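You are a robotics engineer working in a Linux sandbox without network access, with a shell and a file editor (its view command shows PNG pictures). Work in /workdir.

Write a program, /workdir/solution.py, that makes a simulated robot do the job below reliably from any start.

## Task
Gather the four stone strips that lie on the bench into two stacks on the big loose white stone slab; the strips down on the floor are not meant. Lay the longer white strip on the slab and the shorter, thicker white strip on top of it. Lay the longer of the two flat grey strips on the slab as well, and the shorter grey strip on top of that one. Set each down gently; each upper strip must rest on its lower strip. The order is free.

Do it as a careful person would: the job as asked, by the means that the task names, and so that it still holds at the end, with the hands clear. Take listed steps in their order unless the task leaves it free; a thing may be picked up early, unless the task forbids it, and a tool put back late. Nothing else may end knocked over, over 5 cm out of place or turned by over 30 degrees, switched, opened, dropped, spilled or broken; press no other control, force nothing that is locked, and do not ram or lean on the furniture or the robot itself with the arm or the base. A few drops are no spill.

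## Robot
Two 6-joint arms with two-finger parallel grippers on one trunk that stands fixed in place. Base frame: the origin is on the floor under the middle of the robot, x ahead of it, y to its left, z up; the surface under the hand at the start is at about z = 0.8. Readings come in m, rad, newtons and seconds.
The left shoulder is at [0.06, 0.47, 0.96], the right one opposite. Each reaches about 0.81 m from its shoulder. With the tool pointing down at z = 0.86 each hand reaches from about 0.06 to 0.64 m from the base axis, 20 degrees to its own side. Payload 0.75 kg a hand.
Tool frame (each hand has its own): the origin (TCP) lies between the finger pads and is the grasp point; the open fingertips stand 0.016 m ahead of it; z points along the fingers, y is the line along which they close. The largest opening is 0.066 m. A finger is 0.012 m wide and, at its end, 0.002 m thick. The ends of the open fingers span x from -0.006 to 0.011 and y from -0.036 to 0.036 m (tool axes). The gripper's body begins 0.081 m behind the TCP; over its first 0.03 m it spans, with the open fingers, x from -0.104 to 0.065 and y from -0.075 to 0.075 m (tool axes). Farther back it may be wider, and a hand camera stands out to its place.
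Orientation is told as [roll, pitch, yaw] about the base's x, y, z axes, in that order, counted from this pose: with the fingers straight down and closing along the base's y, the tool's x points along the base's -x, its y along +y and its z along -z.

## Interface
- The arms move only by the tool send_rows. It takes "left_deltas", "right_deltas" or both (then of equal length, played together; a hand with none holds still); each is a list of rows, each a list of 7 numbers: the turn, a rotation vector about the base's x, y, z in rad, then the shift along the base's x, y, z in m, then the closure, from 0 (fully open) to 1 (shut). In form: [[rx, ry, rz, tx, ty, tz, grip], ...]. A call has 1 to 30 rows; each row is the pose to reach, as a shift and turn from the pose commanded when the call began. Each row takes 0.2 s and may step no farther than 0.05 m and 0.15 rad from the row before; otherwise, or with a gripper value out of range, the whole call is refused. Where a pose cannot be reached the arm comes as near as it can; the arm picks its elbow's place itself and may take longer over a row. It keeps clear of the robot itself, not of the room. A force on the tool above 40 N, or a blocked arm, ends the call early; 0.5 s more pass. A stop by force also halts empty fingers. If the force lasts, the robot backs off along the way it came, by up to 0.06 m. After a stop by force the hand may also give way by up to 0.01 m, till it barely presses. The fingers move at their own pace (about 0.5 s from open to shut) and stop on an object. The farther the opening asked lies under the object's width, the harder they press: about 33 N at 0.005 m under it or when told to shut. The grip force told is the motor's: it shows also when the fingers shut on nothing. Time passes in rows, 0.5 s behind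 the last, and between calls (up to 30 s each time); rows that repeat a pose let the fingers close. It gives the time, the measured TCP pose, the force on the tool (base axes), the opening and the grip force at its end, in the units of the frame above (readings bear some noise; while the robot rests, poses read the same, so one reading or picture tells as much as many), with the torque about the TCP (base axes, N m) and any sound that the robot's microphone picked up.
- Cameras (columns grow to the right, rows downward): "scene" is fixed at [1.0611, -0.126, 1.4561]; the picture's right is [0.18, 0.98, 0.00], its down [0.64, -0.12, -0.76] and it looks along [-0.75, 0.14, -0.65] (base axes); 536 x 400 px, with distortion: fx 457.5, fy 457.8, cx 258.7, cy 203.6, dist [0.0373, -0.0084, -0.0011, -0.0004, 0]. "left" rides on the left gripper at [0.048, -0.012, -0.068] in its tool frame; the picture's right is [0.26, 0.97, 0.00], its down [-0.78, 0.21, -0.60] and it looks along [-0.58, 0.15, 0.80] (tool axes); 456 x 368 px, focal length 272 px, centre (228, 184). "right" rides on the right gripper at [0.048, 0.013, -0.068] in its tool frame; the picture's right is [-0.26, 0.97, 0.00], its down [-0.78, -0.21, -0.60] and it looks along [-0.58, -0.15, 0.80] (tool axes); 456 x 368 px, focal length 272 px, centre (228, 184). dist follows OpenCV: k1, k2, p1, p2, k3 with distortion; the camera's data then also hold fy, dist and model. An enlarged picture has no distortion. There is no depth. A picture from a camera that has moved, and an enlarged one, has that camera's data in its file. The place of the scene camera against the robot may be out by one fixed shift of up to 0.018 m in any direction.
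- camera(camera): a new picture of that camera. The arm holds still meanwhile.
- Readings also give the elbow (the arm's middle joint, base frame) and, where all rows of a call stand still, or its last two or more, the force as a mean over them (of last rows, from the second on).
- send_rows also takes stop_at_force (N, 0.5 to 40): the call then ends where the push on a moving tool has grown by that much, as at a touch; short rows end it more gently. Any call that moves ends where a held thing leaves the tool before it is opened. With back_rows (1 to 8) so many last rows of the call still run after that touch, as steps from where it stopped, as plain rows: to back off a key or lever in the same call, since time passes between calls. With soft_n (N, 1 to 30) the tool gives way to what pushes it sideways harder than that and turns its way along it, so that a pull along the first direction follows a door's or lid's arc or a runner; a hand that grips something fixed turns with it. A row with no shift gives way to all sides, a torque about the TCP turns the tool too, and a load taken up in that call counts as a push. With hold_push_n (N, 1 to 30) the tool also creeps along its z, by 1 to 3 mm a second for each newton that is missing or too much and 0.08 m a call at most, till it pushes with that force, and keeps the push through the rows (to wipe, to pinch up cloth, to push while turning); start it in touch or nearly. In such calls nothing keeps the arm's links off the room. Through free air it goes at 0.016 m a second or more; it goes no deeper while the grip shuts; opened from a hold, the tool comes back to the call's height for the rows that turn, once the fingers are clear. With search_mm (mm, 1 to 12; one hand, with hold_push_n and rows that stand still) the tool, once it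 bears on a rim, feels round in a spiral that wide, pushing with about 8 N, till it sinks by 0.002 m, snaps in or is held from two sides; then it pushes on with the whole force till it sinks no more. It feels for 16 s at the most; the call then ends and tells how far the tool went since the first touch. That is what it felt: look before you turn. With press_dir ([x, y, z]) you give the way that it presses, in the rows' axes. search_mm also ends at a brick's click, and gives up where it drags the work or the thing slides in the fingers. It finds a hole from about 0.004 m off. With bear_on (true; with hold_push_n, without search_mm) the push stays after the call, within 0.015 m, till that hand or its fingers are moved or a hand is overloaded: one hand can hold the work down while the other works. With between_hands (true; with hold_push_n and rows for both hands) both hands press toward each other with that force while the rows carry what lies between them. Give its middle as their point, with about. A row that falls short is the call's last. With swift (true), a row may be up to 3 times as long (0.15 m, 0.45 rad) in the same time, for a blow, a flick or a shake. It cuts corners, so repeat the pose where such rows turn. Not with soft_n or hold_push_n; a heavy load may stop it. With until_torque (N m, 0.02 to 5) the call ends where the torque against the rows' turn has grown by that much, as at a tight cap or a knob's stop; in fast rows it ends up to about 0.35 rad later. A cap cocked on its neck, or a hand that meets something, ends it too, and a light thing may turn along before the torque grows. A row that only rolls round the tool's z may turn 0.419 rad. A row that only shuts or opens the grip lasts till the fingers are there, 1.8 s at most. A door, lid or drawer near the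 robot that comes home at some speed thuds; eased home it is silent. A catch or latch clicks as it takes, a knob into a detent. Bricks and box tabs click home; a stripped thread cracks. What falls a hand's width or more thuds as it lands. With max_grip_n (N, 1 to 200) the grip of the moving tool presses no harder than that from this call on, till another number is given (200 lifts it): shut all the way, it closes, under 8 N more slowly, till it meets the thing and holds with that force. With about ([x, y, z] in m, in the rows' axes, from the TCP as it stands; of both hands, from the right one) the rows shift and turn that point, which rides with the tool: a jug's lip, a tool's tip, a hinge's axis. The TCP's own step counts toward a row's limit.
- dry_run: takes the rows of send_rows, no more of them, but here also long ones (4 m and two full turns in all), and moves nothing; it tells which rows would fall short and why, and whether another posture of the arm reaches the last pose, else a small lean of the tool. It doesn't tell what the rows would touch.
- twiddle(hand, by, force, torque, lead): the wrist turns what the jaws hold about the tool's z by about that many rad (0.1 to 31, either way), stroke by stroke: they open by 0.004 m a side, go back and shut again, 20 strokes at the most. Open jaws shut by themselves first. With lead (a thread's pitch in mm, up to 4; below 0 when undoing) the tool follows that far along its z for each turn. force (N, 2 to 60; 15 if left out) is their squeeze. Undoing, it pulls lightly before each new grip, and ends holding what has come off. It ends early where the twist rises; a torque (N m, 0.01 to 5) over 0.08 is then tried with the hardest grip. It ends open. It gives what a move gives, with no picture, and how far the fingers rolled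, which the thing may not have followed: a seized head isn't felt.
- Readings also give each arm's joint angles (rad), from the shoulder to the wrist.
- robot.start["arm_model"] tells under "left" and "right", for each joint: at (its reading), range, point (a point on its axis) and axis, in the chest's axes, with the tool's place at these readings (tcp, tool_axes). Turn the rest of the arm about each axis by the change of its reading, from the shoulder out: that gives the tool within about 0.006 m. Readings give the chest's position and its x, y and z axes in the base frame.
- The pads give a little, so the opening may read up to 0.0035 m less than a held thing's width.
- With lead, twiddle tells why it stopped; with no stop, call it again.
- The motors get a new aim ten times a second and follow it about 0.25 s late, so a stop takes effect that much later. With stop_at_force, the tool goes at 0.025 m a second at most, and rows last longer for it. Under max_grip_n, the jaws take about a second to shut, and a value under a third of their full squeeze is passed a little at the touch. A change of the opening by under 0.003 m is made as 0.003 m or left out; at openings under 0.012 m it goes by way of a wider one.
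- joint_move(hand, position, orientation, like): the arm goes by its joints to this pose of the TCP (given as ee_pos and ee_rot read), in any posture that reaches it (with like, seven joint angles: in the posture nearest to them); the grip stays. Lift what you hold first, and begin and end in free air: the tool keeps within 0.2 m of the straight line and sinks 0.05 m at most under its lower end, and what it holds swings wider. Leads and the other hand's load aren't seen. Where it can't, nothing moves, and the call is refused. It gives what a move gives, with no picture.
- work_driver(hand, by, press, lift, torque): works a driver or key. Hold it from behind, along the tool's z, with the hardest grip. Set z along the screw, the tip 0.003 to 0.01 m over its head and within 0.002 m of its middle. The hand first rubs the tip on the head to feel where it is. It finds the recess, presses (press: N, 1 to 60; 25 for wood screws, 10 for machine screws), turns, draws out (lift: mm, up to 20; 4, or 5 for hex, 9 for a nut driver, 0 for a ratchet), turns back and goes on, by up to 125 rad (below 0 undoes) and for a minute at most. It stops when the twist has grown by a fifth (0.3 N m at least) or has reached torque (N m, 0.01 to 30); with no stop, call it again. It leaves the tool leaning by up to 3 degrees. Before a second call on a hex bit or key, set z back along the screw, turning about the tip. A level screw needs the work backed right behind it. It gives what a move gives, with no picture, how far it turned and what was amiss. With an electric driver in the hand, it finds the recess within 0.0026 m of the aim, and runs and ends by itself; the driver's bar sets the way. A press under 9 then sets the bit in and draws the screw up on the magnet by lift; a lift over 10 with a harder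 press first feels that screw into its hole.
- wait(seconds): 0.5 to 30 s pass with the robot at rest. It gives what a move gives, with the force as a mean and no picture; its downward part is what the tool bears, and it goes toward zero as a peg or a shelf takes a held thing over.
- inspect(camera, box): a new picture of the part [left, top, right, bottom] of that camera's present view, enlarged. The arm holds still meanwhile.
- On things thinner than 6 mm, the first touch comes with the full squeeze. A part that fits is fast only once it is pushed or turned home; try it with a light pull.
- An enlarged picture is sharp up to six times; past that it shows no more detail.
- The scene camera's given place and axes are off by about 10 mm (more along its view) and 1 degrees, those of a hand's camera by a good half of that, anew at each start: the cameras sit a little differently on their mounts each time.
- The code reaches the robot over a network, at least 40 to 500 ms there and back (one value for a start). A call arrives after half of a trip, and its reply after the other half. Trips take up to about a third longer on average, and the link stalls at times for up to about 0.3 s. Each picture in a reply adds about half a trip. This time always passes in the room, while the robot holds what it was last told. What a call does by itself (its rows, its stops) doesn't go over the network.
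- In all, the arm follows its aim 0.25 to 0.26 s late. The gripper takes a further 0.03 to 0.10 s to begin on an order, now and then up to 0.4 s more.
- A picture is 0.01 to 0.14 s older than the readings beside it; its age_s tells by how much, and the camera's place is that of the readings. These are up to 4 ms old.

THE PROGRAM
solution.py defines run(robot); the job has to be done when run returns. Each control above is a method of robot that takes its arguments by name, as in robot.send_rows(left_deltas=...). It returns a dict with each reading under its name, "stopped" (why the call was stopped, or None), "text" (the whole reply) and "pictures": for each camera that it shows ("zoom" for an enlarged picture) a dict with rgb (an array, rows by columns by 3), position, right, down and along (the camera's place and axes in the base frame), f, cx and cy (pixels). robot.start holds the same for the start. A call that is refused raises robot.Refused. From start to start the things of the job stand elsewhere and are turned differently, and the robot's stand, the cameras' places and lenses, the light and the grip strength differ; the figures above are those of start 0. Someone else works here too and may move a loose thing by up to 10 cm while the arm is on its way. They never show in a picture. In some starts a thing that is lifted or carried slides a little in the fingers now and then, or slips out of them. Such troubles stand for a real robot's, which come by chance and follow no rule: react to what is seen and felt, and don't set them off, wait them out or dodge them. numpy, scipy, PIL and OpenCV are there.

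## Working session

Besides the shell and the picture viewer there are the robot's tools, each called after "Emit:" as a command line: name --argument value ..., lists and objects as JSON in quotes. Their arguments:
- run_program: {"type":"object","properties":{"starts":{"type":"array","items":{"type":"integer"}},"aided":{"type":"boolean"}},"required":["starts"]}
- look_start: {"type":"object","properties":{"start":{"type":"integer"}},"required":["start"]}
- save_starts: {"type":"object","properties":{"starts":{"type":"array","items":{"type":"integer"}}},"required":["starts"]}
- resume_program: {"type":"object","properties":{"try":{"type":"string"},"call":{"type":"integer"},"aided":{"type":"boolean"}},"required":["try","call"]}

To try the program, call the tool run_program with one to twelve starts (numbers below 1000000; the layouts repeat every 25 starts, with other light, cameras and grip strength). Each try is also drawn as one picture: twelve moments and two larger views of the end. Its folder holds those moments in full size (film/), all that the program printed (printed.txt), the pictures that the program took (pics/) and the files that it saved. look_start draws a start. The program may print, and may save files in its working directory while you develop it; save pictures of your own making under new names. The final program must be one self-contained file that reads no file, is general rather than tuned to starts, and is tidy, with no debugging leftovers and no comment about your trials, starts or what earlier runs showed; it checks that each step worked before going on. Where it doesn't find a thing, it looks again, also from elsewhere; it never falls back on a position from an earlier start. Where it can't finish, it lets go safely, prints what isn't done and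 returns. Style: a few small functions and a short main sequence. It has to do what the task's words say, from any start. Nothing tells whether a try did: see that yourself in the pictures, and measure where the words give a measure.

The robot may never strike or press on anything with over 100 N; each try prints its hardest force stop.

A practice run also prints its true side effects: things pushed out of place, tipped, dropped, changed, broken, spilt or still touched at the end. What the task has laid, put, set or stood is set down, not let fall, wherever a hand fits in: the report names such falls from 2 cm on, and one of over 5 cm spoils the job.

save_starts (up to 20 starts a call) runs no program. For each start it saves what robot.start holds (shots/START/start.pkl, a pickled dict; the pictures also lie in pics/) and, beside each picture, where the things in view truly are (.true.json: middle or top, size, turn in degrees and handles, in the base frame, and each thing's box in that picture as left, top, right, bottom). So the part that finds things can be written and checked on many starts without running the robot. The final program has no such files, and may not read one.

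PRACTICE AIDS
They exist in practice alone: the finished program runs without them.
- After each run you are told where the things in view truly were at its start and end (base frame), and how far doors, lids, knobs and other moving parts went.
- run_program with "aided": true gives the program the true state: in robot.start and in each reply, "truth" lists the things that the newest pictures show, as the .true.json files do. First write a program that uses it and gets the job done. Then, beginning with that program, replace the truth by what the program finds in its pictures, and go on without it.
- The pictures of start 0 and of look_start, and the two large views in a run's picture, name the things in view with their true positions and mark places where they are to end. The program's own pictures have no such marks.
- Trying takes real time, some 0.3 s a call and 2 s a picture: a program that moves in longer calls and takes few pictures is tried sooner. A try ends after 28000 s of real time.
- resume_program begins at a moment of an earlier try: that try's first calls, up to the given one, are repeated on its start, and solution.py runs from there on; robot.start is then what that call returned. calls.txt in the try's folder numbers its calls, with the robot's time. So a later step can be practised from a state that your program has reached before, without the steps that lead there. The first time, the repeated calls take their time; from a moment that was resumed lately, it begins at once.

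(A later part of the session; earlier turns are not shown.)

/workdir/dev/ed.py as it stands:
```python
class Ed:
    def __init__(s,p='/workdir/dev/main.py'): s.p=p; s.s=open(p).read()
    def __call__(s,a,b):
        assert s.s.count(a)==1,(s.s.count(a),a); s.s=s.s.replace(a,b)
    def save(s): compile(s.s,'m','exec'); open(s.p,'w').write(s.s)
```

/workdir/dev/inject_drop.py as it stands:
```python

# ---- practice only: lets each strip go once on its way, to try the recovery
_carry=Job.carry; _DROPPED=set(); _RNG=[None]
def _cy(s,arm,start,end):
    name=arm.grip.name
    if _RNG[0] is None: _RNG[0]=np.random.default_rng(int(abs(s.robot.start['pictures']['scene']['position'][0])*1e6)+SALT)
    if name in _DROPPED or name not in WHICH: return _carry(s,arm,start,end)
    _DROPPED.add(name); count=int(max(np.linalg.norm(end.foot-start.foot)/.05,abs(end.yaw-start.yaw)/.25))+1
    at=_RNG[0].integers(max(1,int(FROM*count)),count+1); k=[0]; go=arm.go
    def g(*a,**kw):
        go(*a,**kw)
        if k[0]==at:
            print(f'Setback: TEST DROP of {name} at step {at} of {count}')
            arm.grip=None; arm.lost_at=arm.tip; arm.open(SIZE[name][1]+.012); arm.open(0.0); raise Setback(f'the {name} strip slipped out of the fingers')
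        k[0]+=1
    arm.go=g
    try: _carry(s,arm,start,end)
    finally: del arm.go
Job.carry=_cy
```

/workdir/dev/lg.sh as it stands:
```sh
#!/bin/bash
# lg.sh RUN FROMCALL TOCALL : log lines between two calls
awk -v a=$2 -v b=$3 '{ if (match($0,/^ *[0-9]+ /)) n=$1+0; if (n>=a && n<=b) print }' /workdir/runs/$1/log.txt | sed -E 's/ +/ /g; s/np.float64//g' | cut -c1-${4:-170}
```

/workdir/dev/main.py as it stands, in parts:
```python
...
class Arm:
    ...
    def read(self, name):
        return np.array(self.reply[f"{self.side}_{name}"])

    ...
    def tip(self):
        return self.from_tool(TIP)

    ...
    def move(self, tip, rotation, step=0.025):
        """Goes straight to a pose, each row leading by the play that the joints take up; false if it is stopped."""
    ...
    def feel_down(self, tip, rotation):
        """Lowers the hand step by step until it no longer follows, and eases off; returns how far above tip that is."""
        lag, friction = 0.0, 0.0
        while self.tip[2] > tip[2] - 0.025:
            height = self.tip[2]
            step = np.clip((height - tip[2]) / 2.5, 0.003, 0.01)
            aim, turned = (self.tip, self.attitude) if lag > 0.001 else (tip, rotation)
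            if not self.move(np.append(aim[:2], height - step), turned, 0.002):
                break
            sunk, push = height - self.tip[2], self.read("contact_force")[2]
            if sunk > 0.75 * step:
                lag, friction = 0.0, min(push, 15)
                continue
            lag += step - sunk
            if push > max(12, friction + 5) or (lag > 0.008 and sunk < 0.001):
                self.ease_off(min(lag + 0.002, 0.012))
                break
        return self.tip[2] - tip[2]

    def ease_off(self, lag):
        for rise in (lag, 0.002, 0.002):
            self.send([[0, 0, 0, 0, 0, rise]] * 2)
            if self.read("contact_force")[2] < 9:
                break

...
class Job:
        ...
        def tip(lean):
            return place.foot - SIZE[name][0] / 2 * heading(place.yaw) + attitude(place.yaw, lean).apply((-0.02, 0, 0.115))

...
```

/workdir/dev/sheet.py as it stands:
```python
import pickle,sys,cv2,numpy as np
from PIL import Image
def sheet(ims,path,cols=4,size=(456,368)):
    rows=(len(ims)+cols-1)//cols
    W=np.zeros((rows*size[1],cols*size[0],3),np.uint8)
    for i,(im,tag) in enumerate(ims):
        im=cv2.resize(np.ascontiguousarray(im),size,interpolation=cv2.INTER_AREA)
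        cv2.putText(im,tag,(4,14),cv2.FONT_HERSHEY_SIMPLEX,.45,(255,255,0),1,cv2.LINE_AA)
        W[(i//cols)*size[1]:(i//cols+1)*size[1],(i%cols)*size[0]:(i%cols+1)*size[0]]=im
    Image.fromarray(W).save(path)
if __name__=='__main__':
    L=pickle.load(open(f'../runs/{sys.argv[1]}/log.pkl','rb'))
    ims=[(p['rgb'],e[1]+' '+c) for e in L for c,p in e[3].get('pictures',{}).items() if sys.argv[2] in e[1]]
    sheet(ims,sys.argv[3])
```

```bash
cd /workdir/dev; cat > e11.py <<'E'
from ed import Ed
rep=Ed()
a=rep.s.index("        lag, friction = 0.0, 0.0\n"); b=rep.s.index("        return self.tip[2] - tip[2]\n")
rep.s=rep.s[:a]+'''        lag, friction = 0.0, 0.0
        finest = min(0.003, np.linalg.norm(tip - self.shoulder) / 150)  # the arm is stiffer near its shoulder
        while self.tip[2] > tip[2] - 0.025:
            height = self.tip[2]
            step = np.clip((height - tip[2]) / 2.5, finest, 0.01)
            aim, turned = (self.tip, self.attitude) if lag > 0.001 else (tip, rotation)
            if not self.move(np.append(aim[:2], height - step), turned, 0.002):
                break
            sunk, push = height - self.tip[2], self.read("contact_force")[2]
            lag = 0.0 if sunk > 0.75 * step else lag + step - sunk
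            pressing = push > max(12, friction + 5) and (lag > 0 or step < 0.004)
            if pressing or (lag > 0.008 and sunk < 0.001):
                self.ease_off(min(lag + 0.002, 0.012))
                break
            if lag == 0:
                friction = min(push, 15)
'''+rep.s[b:]
rep.save()
E
python3 e11.py; (cat main.py harness.py inject_drop.py; echo "SALT=1; FROM=0.4; WHICH=set(RESTS_ON)") > ../solution.py
```

```text
(no output)
```

Emit:
run_program --starts '[175,176,177,178,179,180,181,182,183,184,185,186]' --aided true

```text
start 175: the program ran to its end; ended at 933 s after 514 calls; force stops 0; side effects: none; picture: runs/023_start175/film.png
truly, at the start (base frame, m): stone strip middle [0.441, 0.219, 0.81], turned 6.0 degrees; white stone slab middle [0.444, -0.022, 0.807], turned 169.0 degrees; stone strip middle [0.522, 0.31, 0.815], turned 7.0 degrees; broken stone strip middle [0.466, -0.249, 0.806], turned 10.0 degrees; broken stone strip middle [0.394, -0.345, 0.806], turned -177.0 degrees; rubber stamp middle [0.45, -0.49, 0.839], turned 90.0 degrees
truly, at the end (base frame, m): stone strip middle [0.422, 0.025, 0.825], turned -5.0 degrees; white stone slab middle [0.444, -0.022, 0.807], turned 169.0 degrees; stone strip middle [0.421, 0.025, 0.85], turned -5.0 degrees; broken stone strip middle [0.423, -0.079, 0.821], turned 3.0 degrees; broken stone strip middle [0.394, -0.345, 0.806], turned -177.0 degrees; rubber stamp middle [0.45, -0.49, 0.839], turned 90.0 degrees
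truly, parts that move: bench scale tare button slides from 0 (shut) to 2 (open) mm: -0 at the start, -0 to -0 on the way, -0 at the end
35 Setback: TEST DROP of long grey at step 4 of 4
37 Setback: the long grey strip slipped out of the fingers.
59 Setback: a finger landed on something beside the long grey strip.
79 Setback: a finger landed on something beside the long grey strip.
104 Setback: a finger landed on something beside the long grey strip.
123 Setback: a finger landed on something beside the long grey strip.
143 Setback: a finger landed on something beside the long grey strip.
162 Setback: a finger landed on something beside the long grey strip.
190 Setback: a finger landed on something beside the long grey strip.
212 Setback: a finger landed on something beside the long grey strip.
237 Setback: a finger landed on something beside the long grey strip.
257 Setback: a finger landed on something beside the long grey strip.
276 Setback: a finger landed on something beside the long grey strip.
311 Setback: TEST DROP of long white at step 3 of 4
313 Setback: the long white strip slipped out of the fingers.
391 Setback: TEST DROP of short white at step 5 of 7
393 Setback: the short white strip slipped out of the fingers.
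445 Setback: the short white strip lay on its side.
514 Not done: the long grey strip doesn't rest on the slab.
514 Not done: the short grey strip doesn't rest on the long grey strip.

start 176: the program ran to its end; ended at 949 s after 521 calls; force stops 0; side effects: none; picture: runs/023_start176/film.png
truly, at the start (base frame, m): stone strip middle [0.4, 0.25, 0.81], turned 180.0 degrees; white stone slab middle [0.383, 0.016, 0.807], turned 158.0 degrees; stone strip middle [0.286, 0.4, 0.815], turned -77.0 degrees; broken stone strip middle [0.476, -0.242, 0.806], turned -7.0 degrees; broken stone strip middle [0.346, -0.397, 0.806], turned 14.0 degrees; rubber stamp middle [0.4, -0.49, 0.839], turned 90.0 degrees; batch card middle [0.67, -0.15, 0.801], turned 90.0 degrees
truly, at the end (base frame, m): stone strip middle [0.392, 0.078, 0.825], turned 177.0 degrees; white stone slab middle [0.383, 0.016, 0.807], turned 158.0 degrees; stone strip middle [0.388, 0.076, 0.85], turned -3.0 degrees; broken stone strip middle [0.372, -0.023, 0.821], turned 4.0 degrees; broken stone strip middle [0.367, -0.253, 0.806], turned 15.0 degrees; rubber stamp middle [0.4, -0.49, 0.839], turned 90.0 degrees; ink pad middle [0.54, -0.46, 0.808], turned 90.0 degrees
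truly, parts that move: bench scale tare button slides from 0 (shut) to 2 (open) mm: -0 at the start, -0 to -0 on the way, -0 at the end
33 Setback: TEST DROP of long grey at step 4 of 5
35 Setback: the long grey strip slipped out of the fingers.
102 Setback: TEST DROP of short grey at step 3 of 8
104 Setback: the short grey strip slipped out of the fingers.
127 Setback: a finger landed on something beside the short grey strip.
149 Setback: a finger landed on something beside the short grey strip.
171 Setback: a finger landed on something beside the short grey strip.
189 Setback: a finger landed on something beside the short grey strip.
211 Setback: a finger landed on something beside the short grey strip.
234 Setback: a finger landed on something beside the short grey strip.
256 Setback: a finger landed on something beside the short grey strip.
279 Setback: a finger landed on something beside the short grey strip.
301 Setback: a finger landed on something beside the short grey strip.
324 Setback: a finger landed on something beside the short grey strip.
346 Setback: a finger landed on something beside the short grey strip.
378 Setback: TEST DROP of long white at step 3 of 4
380 Setback: the long white strip slipped out of the fingers.
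449 Setback: TEST DROP of short white at step 2 of 7
451 Setback: the short white strip slipped out of the fingers.
521 Not done: the short grey strip doesn't rest on the long grey strip.

start 177: the program ran to its end; ended at 782 s after 414 calls; force stops 0; side effects: none; picture: runs/023_start177/film.png
truly, at the start (base frame, m): stone strip middle [0.477, 0.264, 0.81], turned 177.0 degrees; white stone slab middle [0.401, 0.015, 0.807], turned 177.0 degrees; stone strip middle [0.322, 0.449, 0.815], turned -81.0 degrees; broken stone strip middle [0.452, -0.193, 0.806], turned 5.0 degrees; broken stone strip middle [0.537, -0.294, 0.806], turned 160.0 degrees; rubber stamp middle [0.45, -0.44, 0.839], turned 90.0 degrees; spanner middle [0.665, 0.2, 0.804], turned 94.0 degrees
truly, at the end (base frame, m): stone strip middle [0.396, 0.081, 0.825], turned -166.0 degrees; white stone slab middle [0.401, 0.015, 0.807], turned 177.0 degrees; stone strip middle [0.407, 0.084, 0.85], turned -167.0 degrees; broken stone strip middle [0.377, -0.052, 0.821], turned 16.0 degrees; broken stone strip middle [0.377, -0.049, 0.833], turned -163.0 degrees; rubber stamp middle [0.45, -0.44, 0.839], turned 90.0 degrees
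truly, parts that move: bench scale tare button slides from 0 (shut) to 2 (open) mm: -0 at the start, -0 to -0 on the way, -0 at the end; spray bottle trigger turns from 0 (shut) to 20 (open) degrees: -0 at the start, -0 to -0 on the way, -0 at the end
18 Setback: the long grey strip has been moved.
46 Setback: TEST DROP of long grey at step 2 of 4
48 Setback: the long grey strip slipped out of the fingers.
84 Setback: a finger landed on something beside the long grey strip.
147 Setback: the short grey strip slipped out of the fingers.
238 Setback: TEST DROP of long white at step 4 of 5
240 Setback: the long white strip slipped out of the fingers.
314 Setback: the short white strip slipped out of the fingers.
343 Setback: the short white strip slipped out of the fingers.

start 178: the program ran to its end; ended at 929 s after 468 calls; force stops 0; side effects: none; picture: runs/023_start178/film.png
truly, at the start (base frame, m): stone strip middle [0.457, 0.245, 0.81], turned 173.0 degrees; white stone slab middle [0.39, 0.0, 0.807], turned -21.0 degrees; stone strip middle [0.465, 0.451, 0.815], turned -87.0 degrees; broken stone strip middle [0.421, -0.225, 0.806], turned -175.0 degrees; broken stone strip middle [0.493, -0.312, 0.806], turned -176.0 degrees; spanner middle [0.665, 0.15, 0.804], turned 94.0 degrees; bench scale tare button middle [0.734, 0.095, 0.819], slid to -0.0 (shut 0.0, open 0.002); rubber stamp middle [0.45, -0.49, 0.839], turned 90.0 degrees; spray bottle middle [0.78, 0.34, 0.935], turned -100.0 degrees; marble offcut middle [0.751, -0.023, 0.805], turned 64.0 degrees; finished tile middle [0.59, 0.51, 0.805], turned 91.0 degrees
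truly, at the end (base frame, m): stone strip middle [0.4, 0.045, 0.825], turned -175.0 degrees; white stone slab middle [0.39, 0.0, 0.807], turned -21.0 degrees; stone strip middle [0.399, 0.044, 0.85], turned -175.0 degrees; broken stone strip middle [0.369, -0.041, 0.821], turned -176.0 degrees; broken stone strip middle [0.377, -0.041, 0.833], turned -177.0 degrees; rubber stamp middle [0.45, -0.49, 0.839], turned 90.0 degrees
truly, parts that move: bench scale tare button slides from 0 (shut) to 2 (open) mm: -0 at the start, -0 to -0 on the way, -0 at the end; spray bottle trigger turns from 0 (shut) to 20 (open) degrees: -0 at the start, -0 to -0 on the way, -0 at the end
27 Setback: TEST DROP of long grey at step 2 of 4
29 Setback: the long grey strip slipped out of the fingers.
60 Setback: a finger landed on something beside the long grey strip.
127 Setback: TEST DROP of short grey at step 5 of 6
129 Setback: the short grey strip slipped out of the fingers.
166 Setback: a finger landed on something beside the short grey strip.
256 Setback: TEST DROP of long white at step 5 of 5
258 Setback: the long white strip slipped out of the fingers.
338 Setback: TEST DROP of short white at step 7 of 9
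340 Setback: the short white strip slipped out of the fingers.
398 Setback: the short white strip lay on its side.

start 179: the program ran to its end; ended at 1360 s after 767 calls; force stops 0; side effects: none; picture: runs/023_start179/film.png
truly, at the start (base frame, m): stone strip middle [0.37, 0.153, 0.81], turned 2.0 degrees; white stone slab middle [0.37, -0.035, 0.807], turned 178.0 degrees; stone strip middle [0.374, 0.395, 0.815], turned 21.0 degrees; broken stone strip middle [0.432, -0.218, 0.806], turned 4.0 degrees; broken stone strip middle [0.392, -0.369, 0.806], turned 44.0 degrees; spanner middle [0.665, 0.15, 0.804], turned 94.0 degrees; bench scale tare button middle [0.734, 0.095, 0.819], slid to -0.0 (shut 0.0, open 0.002); rubber stamp middle [0.45, -0.49, 0.839], turned 90.0 degrees
truly, at the end (base frame, m): stone strip middle [0.368, 0.021, 0.825], turned 13.0 degrees; white stone slab middle [0.37, -0.035, 0.807], turned 178.0 degrees; stone strip middle [0.408, 0.032, 0.85], turned 13.0 degrees; broken stone strip middle [0.367, -0.087, 0.821], turned 26.0 degrees; broken stone strip middle [0.361, -0.137, 0.821], turned 30.0 degrees; rubber stamp middle [0.45, -0.49, 0.839], turned 90.0 degrees
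truly, parts that move: bench scale tare button slides from 0 (shut) to 2 (open) mm: -0 at the start, -0 to -0 on the way, -0 at the end
17 Setback: the long grey strip has been moved.
46 Setback: TEST DROP of long grey at step 3 of 5
48 Setback: the long grey strip slipped out of the fingers.
75 Setback: the long grey strip slipped out of the fingers.
102 Setback: the long grey strip slipped out of the fingers.
174 Setback: TEST DROP of short grey at step 5 of 6
176 Setback: the short grey strip slipped out of the fingers.
199 Setback: a finger landed on something beside the short grey strip.
227 Setback: the fingers didn't shut on the short grey strip.
270 Setback: a finger landed on something beside the short grey strip.
307 Setback: the fingers didn't shut on the short grey strip.
337 Setback: the fingers didn't shut on the short grey strip.
370 Setback: the fingers didn't shut on the short grey strip.
401 Setback: the fingers didn't shut on the short grey strip.
436 Setback: the fingers didn't shut on the short grey strip.
474 Setback: the fingers didn't shut on the short grey strip.
504 Setback: the fingers didn't shut on the short grey strip.
534 Setback: the fingers didn't shut on the short grey strip.
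571 Setback: TEST DROP of long white at step 2 of 3
573 Setback: the long white strip slipped out of the fingers.
647 Setback: the short white strip slipped out of the fingers.
678 Setback: the short white strip slipped out of the fingers.
767 Not done: the short grey strip doesn't rest on the long grey strip.

start 180: the program ran to its end; ended at 560 s after 346 calls; force stops 0; side effects: none; picture: runs/023_start180/film.png
truly, at the start (base frame, m): stone strip middle [0.474, 0.258, 0.81], turned -2.0 degrees; white stone slab middle [0.394, 0.014, 0.807], turned -166.0 degrees; stone strip middle [0.384, 0.442, 0.815], turned -162.0 degrees; broken stone strip middle [0.45, -0.21, 0.806], turned -180.0 degrees; broken stone strip middle [0.561, -0.31, 0.806], turned 158.0 degrees; spanner middle [0.665, 0.15, 0.804], turned 94.0 degrees; batch card middle [0.72, -0.15, 0.801], turned 90.0 degrees; rubber stamp middle [0.45, -0.49, 0.839], turned 90.0 degrees; finished tile middle [0.59, 0.51, 0.805], turned 91.0 degrees
truly, at the end (base frame, m): stone strip middle [0.369, 0.064, 0.825], turned 33.0 degrees; white stone slab middle [0.394, 0.014, 0.807], turned -166.0 degrees; stone strip middle [0.371, 0.062, 0.85], turned -147.0 degrees; broken stone strip middle [0.382, -0.059, 0.821], turned -141.0 degrees; broken stone strip middle [0.384, -0.057, 0.833], turned -140.0 degrees; rubber stamp middle [0.45, -0.49, 0.839], turned 90.0 degrees
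truly, parts that move: bench scale tare button slides from 0 (shut) to 2 (open) mm: -0 at the start, -0 to -0 on the way, -0 at the end
34 Setback: TEST DROP of long grey at step 4 of 4
36 Setback: the long grey strip slipped out of the fingers.
106 Setback: the short grey strip slipped out of the fingers.
193 Setback: TEST DROP of long white at step 4 of 5
195 Setback: the long white strip slipped out of the fingers.
222 Setback: the long white strip slipped out of the fingers.
286 Setback: TEST DROP of short white at step 5 of 8
288 Setback: the short white strip slipped out of the fingers.

start 181: the program ran to its end; ended at 520 s after 325 calls; force stops 0; side effects: none; picture: runs/023_start181/film.png
truly, at the start (base frame, m): stone strip middle [0.415, 0.336, 0.81], turned -6.0 degrees; white stone slab middle [0.441, 0.057, 0.807], turned 11.0 degrees; stone strip middle [0.381, 0.414, 0.815], turned 172.0 degrees; broken stone strip middle [0.413, -0.212, 0.806], turned 2.0 degrees; broken stone strip middle [0.45, -0.26, 0.806], turned -180.0 degrees; spanner middle [0.665, 0.2, 0.804], turned 94.0 degrees; rubber stamp middle [0.45, -0.44, 0.839], turned 90.0 degrees; bench scale tare button middle [0.734, 0.145, 0.819], slid to -0.0 (shut 0.0, open 0.002)
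truly, at the end (base frame, m): stone strip middle [0.437, 0.104, 0.825], turned 35.0 degrees; white stone slab middle [0.441, 0.057, 0.807], turned 11.0 degrees; stone strip middle [0.439, 0.104, 0.85], turned -145.0 degrees; broken stone strip middle [0.414, -0.021, 0.821], turned 38.0 degrees; broken stone strip middle [0.413, -0.023, 0.833], turned -142.0 degrees; rubber stamp middle [0.45, -0.44, 0.839], turned 90.0 degrees
truly, parts that move: bench scale tare button slides from 0 (shut) to 2 (open) mm: -0 at the start, -0 to -0 on the way, -0 at the end
34 Setback: TEST DROP of long grey at step 4 of 4
36 Setback: the long grey strip slipped out of the fingers.
108 Setback: TEST DROP of short grey at step 2 of 5
110 Setback: the short grey strip slipped out of the fingers.
199 Setback: TEST DROP of long white at step 2 of 5
201 Setback: the long white strip slipped out of the fingers.
263 Setback: TEST DROP of short white at step 3 of 7
265 Setback: the short white strip slipped out of the fingers.

start 182: the program ran to its end; ended at 582 s after 354 calls; force stops 0; side effects: none; picture: runs/023_start182/film.png
truly, at the start (base frame, m): stone strip middle [0.382, 0.296, 0.81], turned -174.0 degrees; white stone slab middle [0.356, 0.064, 0.807], turned 81.0 degrees; stone strip middle [0.343, 0.475, 0.815], turned -148.0 degrees; broken stone strip middle [0.499, -0.172, 0.806], turned -10.0 degrees; broken stone strip middle [0.361, -0.363, 0.806], turned -60.0 degrees; spanner middle [0.665, 0.2, 0.804], turned 94.0 degrees; finished tile middle [0.59, 0.56, 0.805], turned 91.0 degrees; rubber stamp middle [0.45, -0.44, 0.839], turned 90.0 degrees; batch card middle [0.72, -0.1, 0.801], turned 90.0 degrees; spray bottle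 middle [0.78, 0.39, 0.935], turned -100.0 degrees; bench scale tare button middle [0.734, 0.145, 0.819], slid to -0.0 (shut 0.0, open 0.002)
truly, at the end (base frame, m): stone strip middle [0.317, 0.096, 0.825], turned -130.0 degrees; white stone slab middle [0.356, 0.064, 0.807], turned 81.0 degrees; stone strip middle [0.317, 0.096, 0.85], turned -129.0 degrees; broken stone strip middle [0.36, 0.009, 0.821], turned 51.0 degrees; broken stone strip middle [0.361, 0.01, 0.833], turned -130.0 degrees; rubber stamp middle [0.45, -0.44, 0.839], turned 90.0 degrees
truly, parts that move: bench scale tare button slides from 0 (shut) to 2 (open) mm: -0 at the start, -0 to -0 on the way, -0 at the end
33 Setback: TEST DROP of long grey at step 2 of 5
35 Setback: the long grey strip slipped out of the fingers.
94 Setback: the short grey strip has been moved.
123 Setback: the short grey strip slipped out of the fingers.
219 Setback: TEST DROP of long white at step 3 of 5
221 Setback: the long white strip slipped out of the fingers.
290 Setback: TEST DROP of short white at step 3 of 8
292 Setback: the short white strip slipped out of the fingers.

start 183: the program ran to its end; ended at 746 s after 459 calls; force stops 0; side effects: none; picture: runs/023_start183/film.png
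truly, at the start (base frame, m): stone strip middle [0.492, 0.25, 0.81], turned 174.0 degrees; white stone slab middle [0.421, 0.04, 0.807], turned 7.0 degrees; stone strip middle [0.531, 0.345, 0.815], turned -15.0 degrees; broken stone strip middle [0.489, -0.192, 0.806], turned 9.0 degrees; broken stone strip middle [0.391, -0.343, 0.806], turned -41.0 degrees
truly, at the end (base frame, m): stone strip middle [0.414, 0.093, 0.825], turned -150.0 degrees; white stone slab middle [0.421, 0.04, 0.807], turned 7.0 degrees; stone strip middle [0.413, 0.092, 0.85], turned 29.0 degrees; broken stone strip middle [0.404, -0.022, 0.821], turned 26.0 degrees; broken stone strip middle [0.406, -0.02, 0.833], turned 26.0 degrees; rubber stamp middle [0.5, -0.49, 0.839], turned 90.0 degrees
truly, parts that move: bench scale tare button slides from 0 (shut) to 2 (open) mm: -0 at the start, -0 to -0 on the way, -0 at the end
33 Setback: TEST DROP of long grey at step 1 of 4
35 Setback: the long grey strip slipped out of the fingers.
109 Setback: the short grey strip slipped out of the fingers.
202 Setback: TEST DROP of long white at step 2 of 4
204 Setback: the long white strip slipped out of the fingers.
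243 Setback: a finger landed on something beside the long white strip.
320 Setback: TEST DROP of short white at step 5 of 6
322 Setback: the short white strip slipped out of the fingers.
332 Setback: the short white strip isn't where it was seen.
391 Setback: the short white strip lay on its side.

start 184: the program ran to its end; ended at 1365 s after 725 calls; force stops 0; side effects: none; picture: runs/023_start184/film.png
truly, at the start (base frame, m): stone strip middle [0.492, 0.289, 0.81], turned -177.0 degrees; white stone slab middle [0.388, 0.038, 0.807], turned 88.0 degrees; stone strip middle [0.413, 0.45, 0.815], turned 86.0 degrees; broken stone strip middle [0.53, -0.178, 0.806], turned -2.0 degrees; broken stone strip middle [0.339, -0.259, 0.806], turned -14.0 degrees; batch card middle [0.72, -0.15, 0.801], turned 90.0 degrees; spanner middle [0.665, 0.15, 0.804], turned 94.0 degrees
truly, at the end (base frame, m): stone strip middle [0.372, 0.115, 0.825], turned 133.0 degrees; white stone slab middle [0.388, 0.037, 0.807], turned 88.0 degrees; stone strip middle [0.369, 0.119, 0.85], turned 133.0 degrees; broken stone strip middle [0.389, -0.044, 0.821], turned -35.0 degrees; broken stone strip middle [0.383, -0.134, 0.806], turned -24.0 degrees; rubber stamp middle [0.45, -0.49, 0.839], turned 90.0 degrees
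truly, parts that move: bench scale tare button slides from 0 (shut) to 2 (open) mm: -0 at the start, -0 to -0 on the way, -0 at the end
28 Setback: TEST DROP of long grey at step 1 of 4
30 Setback: the long grey strip slipped out of the fingers.
62 Setback: a finger landed on something beside the long grey strip.
121 Setback: the short grey strip has been moved.
150 Setback: TEST DROP of short grey at step 5 of 7
152 Setback: the short grey strip slipped out of the fingers.
200 Setback: the place for the short grey strip has changed.
228 Setback: a finger landed on something beside the long grey strip.
254 Setback: a finger landed on something beside the long grey strip.
284 Setback: a finger landed on something beside the long grey strip.
312 Setback: the fingers didn't shut on the long grey strip.
348 Setback: the fingers didn't shut on the long grey strip.
377 Setback: the fingers didn't shut on the long grey strip.
398 Setback: a finger landed on something beside the long grey strip.
425 Setback: the fingers didn't shut on the long grey strip.
454 Setback: the fingers didn't shut on the long grey strip.
464 Setback: the long white strip isn't where it was seen.
471 Setback: the long white strip isn't where it was seen.
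538 Setback: TEST DROP of long white at step 2 of 7
540 Setback: the long white strip slipped out of the fingers.
580 Setback: a finger landed on something beside the long white strip.
656 Setback: TEST DROP of short white at step 2 of 7
658 Setback: the short white strip slipped out of the fingers.
725 Not done: the long grey strip doesn't rest on the slab.
725 Not done: the short grey strip doesn't rest on the long grey strip.

start 185: the program ran to its end; ended at 759 s after 455 calls; force stops 1, the hardest at 46 N; side effects: none; picture: runs/023_start185/film.png
truly, at the start (base frame, m): stone strip middle [0.503, 0.229, 0.81], turned -2.0 degrees; white stone slab middle [0.45, 0.017, 0.807], turned 5.0 degrees; stone strip middle [0.403, 0.349, 0.815], turned 161.0 degrees; broken stone strip middle [0.532, -0.216, 0.806], turned -170.0 degrees; broken stone strip middle [0.435, -0.305, 0.806], turned 166.0 degrees
truly, at the end (base frame, m): stone strip middle [0.433, 0.081, 0.825], turned 23.0 degrees; white stone slab middle [0.45, 0.017, 0.807], turned 5.0 degrees; stone strip middle [0.439, 0.083, 0.85], turned -157.0 degrees; broken stone strip middle [0.436, -0.034, 0.821], turned -155.0 degrees; broken stone strip middle [0.438, -0.033, 0.833], turned -155.0 degrees; rubber stamp middle [0.5, -0.49, 0.839], turned 90.0 degrees
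truly, parts that move: bench scale tare button slides from 0 (shut) to 2 (open) mm: -0 at the start, -0 to -0 on the way, -0 at the end
34 Setback: TEST DROP of long grey at step 4 of 4
36 Setback: the long grey strip slipped out of the fingers.
111 Setback: TEST DROP of short grey at step 3 of 6
113 Setback: the short grey strip slipped out of the fingers.
199 Setback: TEST DROP of long white at step 3 of 4
201 Setback: the long white strip slipped out of the fingers.
267 Setback: TEST DROP of short white at step 5 of 6
269 Setback: the short white strip slipped out of the fingers.
288 Setback: the short white strip has been moved.
345 Setback: the short white strip lay on its side.
395 Setback: the short white strip lay on its side.

start 186: the program ran to its end; ended at 1240 s after 627 calls; force stops 0; side effects: none; picture: runs/023_start186/film.png
truly, at the start (base frame, m): stone strip middle [0.4, 0.25, 0.81], turned 180.0 degrees; white stone slab middle [0.404, -0.061, 0.807], turned 179.0 degrees; stone strip middle [0.303, 0.428, 0.815], turned -73.0 degrees; broken stone strip middle [0.363, -0.263, 0.806], turned 5.0 degrees; broken stone strip middle [0.331, -0.418, 0.806], turned -107.0 degrees; spanner middle [0.615, 0.15, 0.804], turned 94.0 degrees; bench scale tare button middle [0.684, 0.095, 0.819], slid to -0.0 (shut 0.0, open 0.002)
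truly, at the end (base frame, m): stone strip middle [0.377, 0.002, 0.825], turned 177.0 degrees; white stone slab middle [0.404, -0.06, 0.807], turned 179.0 degrees; stone strip middle [0.389, 0.014, 0.85], turned -4.0 degrees; broken stone strip middle [0.38, -0.101, 0.821], turned -5.0 degrees; broken stone strip middle [0.383, -0.087, 0.833], turned 176.0 degrees; rubber stamp middle [0.4, -0.49, 0.839], turned 90.0 degrees; ink pad middle [0.54, -0.46, 0.808], turned 90.0 degrees
truly, parts that move: bench scale tare button slides from 0 (shut) to 2 (open) mm: -0 at the start, -0 to -0 on the way, -0 at the end; spray bottle trigger turns from 0 (shut) to 20 (open) degrees: -0 at the start, -0 to -0 on the way, -0 at the end
32 Setback: TEST DROP of long grey at step 1 of 3
34 Setback: the long grey strip slipped out of the fingers.
63 Setback: a finger landed on something beside the long grey strip.
130 Setback: TEST DROP of short grey at step 6 of 6
132 Setback: the short grey strip slipped out of the fingers.
166 Setback: a finger landed on something beside the short grey strip.
197 Setback: the fingers didn't shut on the short grey strip.
229 Setback: the fingers didn't shut on the short grey strip.
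256 Setback: the short grey strip has been moved.
274 Setback: the short grey strip has been moved.
294 Setback: the short grey strip isn't on the long grey strip.
318 Setback: the short grey strip isn't on the long grey strip.
349 Setback: the fingers didn't shut on the short grey strip.
376 Setback: the fingers didn't shut on the short grey strip.
408 Setback: the fingers didn't shut on the short grey strip.
435 Setback: the fingers didn't shut on the short grey strip.
474 Setback: TEST DROP of long white at step 6 of 6
476 Setback: the long white strip slipped out of the fingers.
555 Setback: TEST DROP of short white at step 7 of 9
557 Setback: the short white strip slipped out of the fingers.
627 Not done: the short grey strip doesn't rest on the long grey strip.
```

```bash
cd /workdir; for s in 175 176; do echo == $s; grep "grip Grip" runs/023_start$s/log.txt | sed 's/np.float64//g' | cut -c1-120; done; dev/lg.sh 023_start175 14 82 | grep -v "carry.go\|withdraw"; dev/lg.sh 023_start176 85 128 | grep -v "carry.go\|withdraw"
```

```text
== 175
    grip Grip(name='long grey', lean=(0.0), hang=(0.00031215996756261966)) offset [0.0015 0.0179 0.    ] mount [0.001  0
    grip Grip(name='long white', lean=(0.2617993877991494), hang=(0.0014784809692923728)) offset [-0.0179  0.0186  0.   
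    grip Grip(name='long white', lean=(0.2617993877991494), hang=(0.00038232592079079364)) offset [-0.014   0.0173  0.  
    grip Grip(name='short white', lean=(0.3490658503988659), hang=(0.0021688955058485337)) offset [-0.0201  0.0273  0.  
    grip Grip(name='short white', lean=(0.3490658503988659), hang=(0.005933418230818721)) offset [-0.029   0.0223  0.   
    grip Grip(name='short white', lean=(0.3490658503988659), hang=(0.002383239194794884)) offset [-0.0205  0.0271  0.   
== 176
    grip Grip(name='long grey', lean=(0.08726646259971647), hang=(0.0021922525869866316)) offset [0.0124 0.0144 0.    ] 
    grip Grip(name='long grey', lean=(0.08726646259971647), hang=(0.0032920534332047113)) offset [0.0152 0.0149 0.    ] 
    grip Grip(name='short grey', lean=(0.17453292519943295), hang=(0.0022242972517033666)) offset [0.0163 0.0172 0.    ]
    grip Grip(name='long white', lean=(0.0), hang=0.0) offset [0.0279 0.0228 0.    ] mount [ 0.0015  0.0048 -0.0006]
    grip Grip(name='long white', lean=(0.0), hang=0.0) offset [0.0242 0.0223 0.    ] mount [ 0.0015  0.0048 -0.0006]
    grip Grip(name='short white', lean=(0.0), hang=(0.00041232796581280873)) offset [0.0319 0.0102 0.    ] mount [ 0.001
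    grip Grip(name='short white', lean=(0.0), hang=(0.000200031999989414)) offset [0.0268 0.01   0.    ] mount [ 0.0015 
 14 right pick.hover.go tip [ 0.4662 -0.2465 0.8334] yaw 13.3 err [ 3. 6. -3.] [-2.1 -0.8 -3.6] F [-16.7 -8.1 -0.5] w 0.0579 
 fit#26 pick.hover.locate ['long grey'] [ 0.4724 -0.25 0.8 ] yaw 13.4 score 0.28/0.63 tilt [-1.2 -1.1] 0.2s
 CHANGE long grey 0.0 call 17
 18 right pick.hover.go tip [ 0.4734 -0.2508 0.8361] yaw 13.8 err [5. 1. 7.] [ 1. -0.8 -0.9] F [-18.2 -8.1 -0.4] w 0.0579 
 fit#27 pick.hover.locate ['long grey'] [ 0.473 -0.2505 0.8 ] yaw 13.4 score 0.27/0.62 tilt [-0.9 -1.2] 0.2s
 CHANGE long grey 0.0 call 21
 22 right pick.feel_down tip [ 0.4723 -0.2523 0.8247] yaw 13.2 err [-4. 4. -4.] [-0.7 -1.8 -1.6] F [3.6 1.9 6.4] w 0.0579 
 23 right pick.feel_down tip [ 0.4715 -0.2506 0.8123] yaw 13.9 err [-2. 9. 8.] [-1.5 -0. -2.5] F [5.7 3.3 5.4] w 0.0579 
 24 right pick.feel_down tip [ 0.472 -0.2513 0.8054] yaw 13.5 err [-4. 4. 2.] [-1. -0.8 -2. ] F [2.7 1.2 6.4] w 0.0579 
 25 right pick.feel_down tip [ 0.4722 -0.251 0.8014] yaw 13.4 err [-4. 4. 0.] [-0.8 -0.4 -1. ] F [3.2 0.9 5.4] w 0.0579 
 26 right pick.feel_down tip [ 0.4725 -0.251 0.8002] yaw 13.3 err [-3. 2. -2.] [-0.5 -0.5 1.8] F [ 2.8 2.7 14.7] w 0.0582 
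 TRUTH long grey [0.466, -0.252, 0.806] 10.0 tilt 0 [0.8, 0.812]
 grip Grip(name='long grey', lean=(0.0), hang=(0.00031215996756261966)) offset [0.0015 0.0179 0. ] mount [0.001 0.0016 0.0085]
 TRUTH long grey [0.468, -0.25, 0.846] 11.0 tilt 1 [0.839, 0.853]
 30 right carry.g.go tip [ 0.4743 -0.2493 0.8397] yaw 13.7 err [-2. 10. 5.] [ 1.3 1.2 -5.6] F [ -0.9 -0.1 -13.6] w 0.0339 
 TRUTH long grey [0.459, -0.21, 0.86] 11.0 tilt 1 [0.851, 0.869]
 31 right carry.g.go tip [ 0.4651 -0.2085 0.8535] yaw 13.5 err [ 4. -17. 1.] [4. 0.2 8.1] F [-17.6 -12.2 -4.5] w 0.0339 
 TRUTH long grey [0.457, -0.209, 0.854] 11.0 tilt 1 [0.846, 0.862]
 32 right carry.g.go tip [ 0.4633 -0.2081 0.8482] yaw 13.5 err [ 1. -13. 1.] [2.1 0.7 2.9] F [3.5 1.9 3.7] w 0.0339 
 TRUTH long grey [0.445, -0.168, 0.851] 9.0 tilt 1 [0.845, 0.858]
 33 right carry.g.go tip [ 0.4511 -0.1667 0.8446] yaw 11.5 err [-0. -0. 4.] [ 1.7 0.3 -0.7] F [-17.8 -13.4 -3.8] w 0.0339 
 TRUTH long grey [0.431, -0.124, 0.851] 6.0 tilt 1 [0.843, 0.859]
 34 right carry.g.go tip [ 0.4377 -0.1237 0.8437] yaw 8.1 err [-4. 2. 0.] [ 0.2 1.6 -1.6] F [-17.7 -16.1 -3.2] w 0.0339 
 TRUTH long grey [0.421, -0.082, 0.85] 2.0 tilt 1 [0.843, 0.858]
 35 right carry.g.go tip [ 0.4272 -0.0815 0.8428] yaw 4.9 err [-4. -5. -2.] [ 1.6 2. -2.5] F [-18. -20.2 -4.8] w 0.0339 
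Setback: TEST DROP of long grey at step 4 of 4
 TRUTH long grey [0.421, -0.082, 0.821] 2.0 tilt 0 [0.815, 0.827]
Setback: the long grey strip slipped out of the fingers.
44 SURVEY {'slab': [0.45], 'long white': [0.47, 0.19, 0.49, 0.47, 0.19, 0.49], 'short white': [0.45, 0.15, 0.46, 0.45, 0.15, 0.46], 'long grey': [0.38, 0.38, 0.22, 0.38, 
 slab [ 0.4548 -0.0409 0.8 ] 167.3 truth [0.444, -0.022, 0.807] 169.0 tilt 0
 long white [0.4604 0.1943 0.8 ] -176.1 truth [0.441, 0.219, 0.81] 6.0 tilt 0
 short white [0.5434 0.2793 0.8 ] 4.6 truth [0.522, 0.31, 0.815] 7.0 tilt 0
 short grey [ 0.392 -0.3577 0.8 ] 181.1 truth [0.394, -0.345, 0.806] -177.0 tilt 0
 long grey [ 0.4285 -0.0979 0.815 ] 181.0 truth [0.421, -0.082, 0.821] 2.0 tilt 0
=== PICK long grey
 45 right pick.overview.go tip [ 0.257 -0.0855 0.9284] yaw 0.7 err [-9. 3. -5.] [-2.6 -2.6 -1.6] F [ -7.2 -14. -1.4] w 0.0657 
 fit#53 pick.overview.locate ['long grey'] [ 0.4298 -0.1287 0.815 ] yaw -9.5 score 0.28/1.00 tilt [0.6 2.2] 0.3s
 49 right pick.hover.go tip [ 0.4271 -0.1342 0.8473] yaw -9.7 err [-3. 6. -4.] [-2.7 -5.6 -4.7] F [-15.3 -13.9 -0.6] w 0.0579 
 50 right pick.hover.go tip [ 0.4317 -0.1286 0.8527] yaw -9.7 err [ 2. 2. -4.] [2. 0.1 0.7] F [-16.7 -15. -1.1] w 0.0579 
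 fit#54 pick.hover.locate ['long grey'] [ 0.4297 -0.1289 0.815 ] yaw -9.7 score 0.11/0.61 tilt [-0. 3.1] 0.2s
 CHANGE long grey 0.0 call 53
 54 right pick.feel_down tip [ 0.4306 -0.1285 0.8417] yaw -9.7 err [2. 2. 1.] [ 0.9 0.5 -1.2] F [4. 3.3 5.6] w 0.0579 
 55 right pick.feel_down tip [ 0.4288 -0.1277 0.8311] yaw -9.8 err [-5. 3. -1.] [-0.9 1.3 -0.6] F [4.4 2. 5.3] w 0.0579 
 56 right pick.feel_down tip [ 0.429 -0.128 0.8243] yaw -9.5 err [-2. 2. 4.] [-0.7 0.9 -0.4] F [ 7.4 8.4 13.6] w 0.0573 
 57 right pick.feel_down tip [ 0.4292 -0.1278 0.824 ] yaw -9.4 err [ 7. -3. 6.] [-0.5 1.1 3.4] F [ 7.5 7.9 16.9] w 0.057 
 58 right pick.feel_down tip [ 0.4292 -0.1277 0.8239] yaw -9.3 err [ 4. -4. 2.] [0.1 0.1 3.5] F [ 5.6 6.9 21.1] w 0.0567 
Setback: a finger landed on something beside the long grey strip.
65 SURVEY {'slab': [0.45], 'long white': [0.47, 0.19, 0.49, 0.47, 0.19, 0.49], 'short white': [0.45, 0.16, 0.46, 0.45, 0.16, 0.46], 'long grey': [0.38, 0.38, 0.24, 0.38, 
 slab [ 0.4549 -0.0409 0.8 ] 167.2 truth [0.444, -0.022, 0.807] 169.0 tilt 0
 short white [0.5434 0.2793 0.8 ] 4.6 truth [0.522, 0.31, 0.815] 7.0 tilt 0
 long white [0.4603 0.1943 0.8 ] 3.8 truth [0.441, 0.219, 0.81] 6.0 tilt 0
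 short grey [ 0.3917 -0.3578 0.8 ] 0.9 truth [0.394, -0.345, 0.806] -177.0 tilt 0
 long grey [ 0.4281 -0.0979 0.815 ] 180.9 truth [0.421, -0.082, 0.821] 2.0 tilt 0
=== PICK long grey
 66 right pick.overview.go tip [ 0.2555 -0.1337 0.9282] yaw 1.2 err [-11. 7. 5.] [-3.4 -2.3 -1.8] F [ -6.9 -12.8 -1.6] w 0.0657 
 fit#80 pick.overview.locate ['long grey'] [ 0.4316 -0.1286 0.815 ] yaw -7.1 score 0.31/1.00 tilt [0.3 2.7] 0.3s
 70 right pick.hover.go tip [ 0.4291 -0.1318 0.8483] yaw -6.6 err [-10. 10. 9.] [-2.6 -3.2 -3.7] F [-10.7 -9.1 0.8] w 0.0579 
 71 right pick.hover.go tip [ 0.4342 -0.128 0.8519] yaw -7.1 err [ 2. -3. 0.] [ 2.6 0.6 -0.1] F [-16.7 -14.9 0.6] w 0.0579 
 fit#81 pick.hover.locate ['long grey'] [ 0.4298 -0.1277 0.815 ] yaw -9.4 score 0.11/0.60 tilt [-0.7 1. ] 0.2s
 CHANGE long grey 0.0 call 74
 75 right pick.feel_down tip [ 0.4293 -0.128 0.8391] yaw -9.4 err [-2. 0. -0.] [-0.4 -0.4 -2.8] F [1.7 0.2 5.4] w 0.0579 
 76 right pick.feel_down tip [ 0.4286 -0.127 0.8278] yaw -9.4 err [-0. -2. -0.] [-1.2 0.7 -1.7] F [3.3 2.3 6.1] w 0.0579 
 77 right pick.feel_down tip [ 0.4307 -0.1264 0.824 ] yaw -9.3 err [ 8. -6. 2.] [1. 1.3 1.3] F [ 1.2 1.8 10.1] w 0.0576 
 78 right pick.feel_down tip [ 0.4311 -0.126 0.8237] yaw -9.2 err [ 7. -3. 1.] [0.3 0.4 3.3] F [ 7.8 8. 17.4] w 0.0567 
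Setback: a finger landed on something beside the long grey strip.
 87 right pick.hover.go tip [ 0.3527 -0.3928 0.8357] yaw 12.7 err [ 1. -3. 6.] [ 1.2 1.2 -1.3] F [-11.7 -0.8 3.6] w 0.0437 
 fit#81 pick.hover.locate ['short grey'] [ 0.3508 -0.394 0.8 ] yaw 12.1 score 0.28/0.61 tilt [-0.9 -0.2] 0.1s
 CHANGE short grey 0.0 call 90
 91 right pick.feel_down tip [ 0.3489 -0.3961 0.8242] yaw 11.5 err [ -3. 3. -10.] [-3. -2.3 -1.4] F [-1.8 -1.1 5.2] w 0.0437 
 92 right pick.feel_down tip [ 0.3514 -0.3925 0.8145] yaw 12.2 err [ 5. -0. 3.] [-0.4 1.3 -0. ] F [-1.1 0.1 6.8] w 0.0437 
 93 right pick.feel_down tip [ 0.3484 -0.3933 0.8062] yaw 12.3 err [1. 6. 5.] [-3.4 0.4 -2.5] F [3. 0.4 8.4] w 0.0437 
 94 right pick.feel_down tip [ 0.3502 -0.395 0.8022] yaw 12.1 err [-5. 8. -0.] [-1.7 -1.3 -1.5] F [-15.6 -2.6 9.8] w 0.0437 
 95 right pick.feel_down tip [ 0.3508 -0.3945 0.8019] yaw 12.8 err [-5. 6. 12.] [-1. -0.8 2. ] F [-15.6 -5.2 22.9] w 0.0437 
 grip Grip(name='short grey', lean=(0.17453292519943295), hang=(0.0022242972517033666)) offset [0.0163 0.0172 0. ] mount [ 0.0072 0.0009 -0.0081]
 TRUTH short grey [0.348, -0.397, 0.851] 14.0 tilt 1 [0.843, 0.858]
 99 right carry.g.go tip [ 0.3538 -0.3946 0.8471] yaw 12.2 err [-3. -9. 1.] [ 1.9 -0.8 2.9] F [ 0.3 0.3 -13.6] w 0.0191 
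 TRUTH short grey [0.35, -0.349, 0.849] 14.0 tilt 1 [0.841, 0.857]
100 right carry.g.go tip [ 0.3545 -0.3465 0.8454] yaw 12.0 err [ 1. -3. -2.] [-0. 0.8 1.2] F [-11.9 -6.9 -1. ] w 0.0191 
 TRUTH short grey [0.352, -0.303, 0.846] 14.0 tilt 2 [0.838, 0.854]
101 right carry.g.go tip [ 0.3562 -0.3008 0.8425] yaw 12.1 err [-1. -4. -0.] [-1. 0.1 -1.7] F [-10.4 -9.1 -0.9] w 0.0191 
 TRUTH short grey [0.356, -0.258, 0.847] 13.0 tilt 2 [0.838, 0.855]
102 right carry.g.go tip [ 0.3603 -0.2559 0.8433] yaw 11.8 err [-7. 0. 3.] [ 0.5 -1.5 -0.9] F [-10.6 -9.4 -0.9] w 0.0191 
Setback: TEST DROP of short grey at step 3 of 8
 TRUTH short grey [0.357, -0.26, 0.806] 15.0 tilt 0 [0.8, 0.812]
Setback: the short grey strip slipped out of the fingers.
111 SURVEY {'slab': [0.46], 'long white': [0.45, 0.24, 0.47, 0.43, 0.24, 0.45], 'short white': [0.26, 0.25, 0.44, 0.29, 0.25, 0.45], 'long grey': [0.31, 0.09, 0.16, 0.31,
 slab [0.3602 0.0042 0.8 ] 158.6 truth [0.383, 0.016, 0.807] 158.0 tilt 0
 long white [0.3743 0.2356 0.8 ] -0.1 truth [0.4, 0.25, 0.81] 180.0 tilt 0
 short white [0.2596 0.3859 0.8 ] 103.8 truth [0.286, 0.4, 0.815] -77.0 tilt 0
 short grey [ 0.338 -0.2692 0.8 ] 15.1 truth [0.357, -0.26, 0.806] 15.0 tilt 0
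 long grey [ 0.3456 -0.0361 0.815 ] 5.4 truth [0.372, -0.024, 0.821] 4.0 tilt 0
=== PICK short grey
112 right pick.overview.go tip [ 0.2382 -0.281 0.9198] yaw 14.6 err [ 9. -1. -8.] [0.3 2.3 4.8] F [1.4 0.5 7.6] w 0.0655 
 fit#107 pick.overview.locate ['short grey'] [ 0.3484 -0.238 0.8 ] yaw 14.1 score 0.36/1.00 tilt [-0.7 2.8] 0.3s
116 right pick.hover.go tip [ 0.3479 -0.2356 0.8391] yaw 14.0 err [ 8. 10. -1.] [-1.5 2.1 2.1] F [-10.4 -7.3 3.2] w 0.0437 
 fit#108 pick.hover.locate ['short grey'] [ 0.3487 -0.2429 0.8 ] yaw 13.7 score 0.22/0.61 tilt [-1.5 2.8] 0.1s
 CHANGE short grey 0.0 call 119
120 right pick.hover.go tip [ 0.3512 -0.2431 0.8373] yaw 13.2 err [ 7. -7. -8.] [ 1.5 -0.5 0.3] F [11.2 10.5 -5.8] w 0.0437 
 fit#109 pick.hover.locate ['short grey'] [ 0.3513 -0.2422 0.8 ] yaw 13.4 score 0.22/0.61 tilt [-1.6 3. ] 0.1s
 CHANGE short grey 0.0 call 123
124 right pick.feel_down tip [ 0.355 -0.2401 0.829 ] yaw 12.8 err [ 9. -16. -9.] [2.7 1.8 1.6] F [-4.5 -5.8 4.6] w 0.0437 
125 right pick.feel_down tip [ 0.3502 -0.2424 0.8159] yaw 13.2 err [ 3. 4. -2.] [-2.1 -0.5 -3.1] F [-0.3 2. 6.1] w 0.0437 
126 right pick.feel_down tip [ 0.3533 -0.2411 0.8131] yaw 13.1 err [ 7. -9. -3.] [1. 0.8 3.6] F [-3.6 -1.7 17. ] w 0.0437 
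Setback: a finger landed on something beside the short grey strip.
```

```bash
cd /workdir/dev; cat show.py; cat replay.py; python3 show.py 023_start175 53 54 80 81; cp /tmp/a.png /tmp/b.png;  python3 show.py 023_start176 107 108 109 81
```

```text
# show.py RUN [filter|ids] : sheet of fits with the fitted outlines
import pickle,sys,cv2,numpy as np
from sheet import sheet
def overlay(f,hull=None,gamma=.75):
    v=f['view']; im=(255*(v['rgb']/255.)**gamma).astype(np.uint8); m=np.unpackbits(v['mask'])[:im.shape[0]*im.shape[1]].reshape(im.shape[:2])
    im[m==0]=im[m==0]//2+np.uint8([0,40,0])
    H=f['hull'] if hull is None else hull; n=5 if f['parts'][0]=='slab' else 4
    for k in range(len(H)//n):
        X=H[k*n:k*n+n]; Y=np.concatenate([np.linspace(a,b,30) for a,b in zip(X,np.roll(X,-1,0))]); u=(Y-v['eye'])@v['matrix'].T; ok=u[:,2]>.01; uv=u[:,:2]/np.maximum(u[:,2:],.01)
        for i,(a,b,o) in enumerate(zip(uv[:-1],uv[1:],ok[:-1]&ok[1:])):
            if o and i%2==0 and np.abs(a).max()<2000 and np.abs(b).max()<2000: cv2.line(im,tuple(np.int32(a*16)),tuple(np.int32(b*16)),(255,0,0) if k%2 else (0,200,255),1,cv2.LINE_AA,4)
    return im
def fits(run): return pickle.load(open(f'/workdir/runs/{run}/log.pkl','rb'))[1]
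if __name__=='__main__':
    ims=[]
    for run in sys.argv[1].split(','):
        for i,f in enumerate(fits(run)):
            if any((a.isdigit() and int(a)==i) or (not a.isdigit() and a in f['where']) for a in sys.argv[2:]):
                ims.append((overlay(f),f"{run[9:]}#{i} {f['where'][:14]} {f['parts'][-1]} {f['score']:.2f}/{f['share']:.2f}"))
    print(len(ims)); sheet(ims[:20],'/tmp/a.png',4)
import pickle,numpy as np,cv2,main as M
np.set_printoptions(suppress=True,linewidth=220,precision=3)
def log(run): return pickle.load(open(f'/workdir/runs/{run}/log.pkl','rb'))
def view(f,mask=True):
    v=M.View.__new__(M.View); v.white=None; v.__dict__.update(f['view'])
    r,g,b=cv2.split(np.log(cv2.GaussianBlur(v.rgb.astype(np.float32),(0,0),0.8)+10))
    v.image=cv2.merge([(r+g+b)/3,3*(r-g),3*(b-g),np.ones_like(g)])
    if mask: v.image[np.unpackbits(v.mask)[:g.size].reshape(g.shape)==0]=0
    return v
4
4
```

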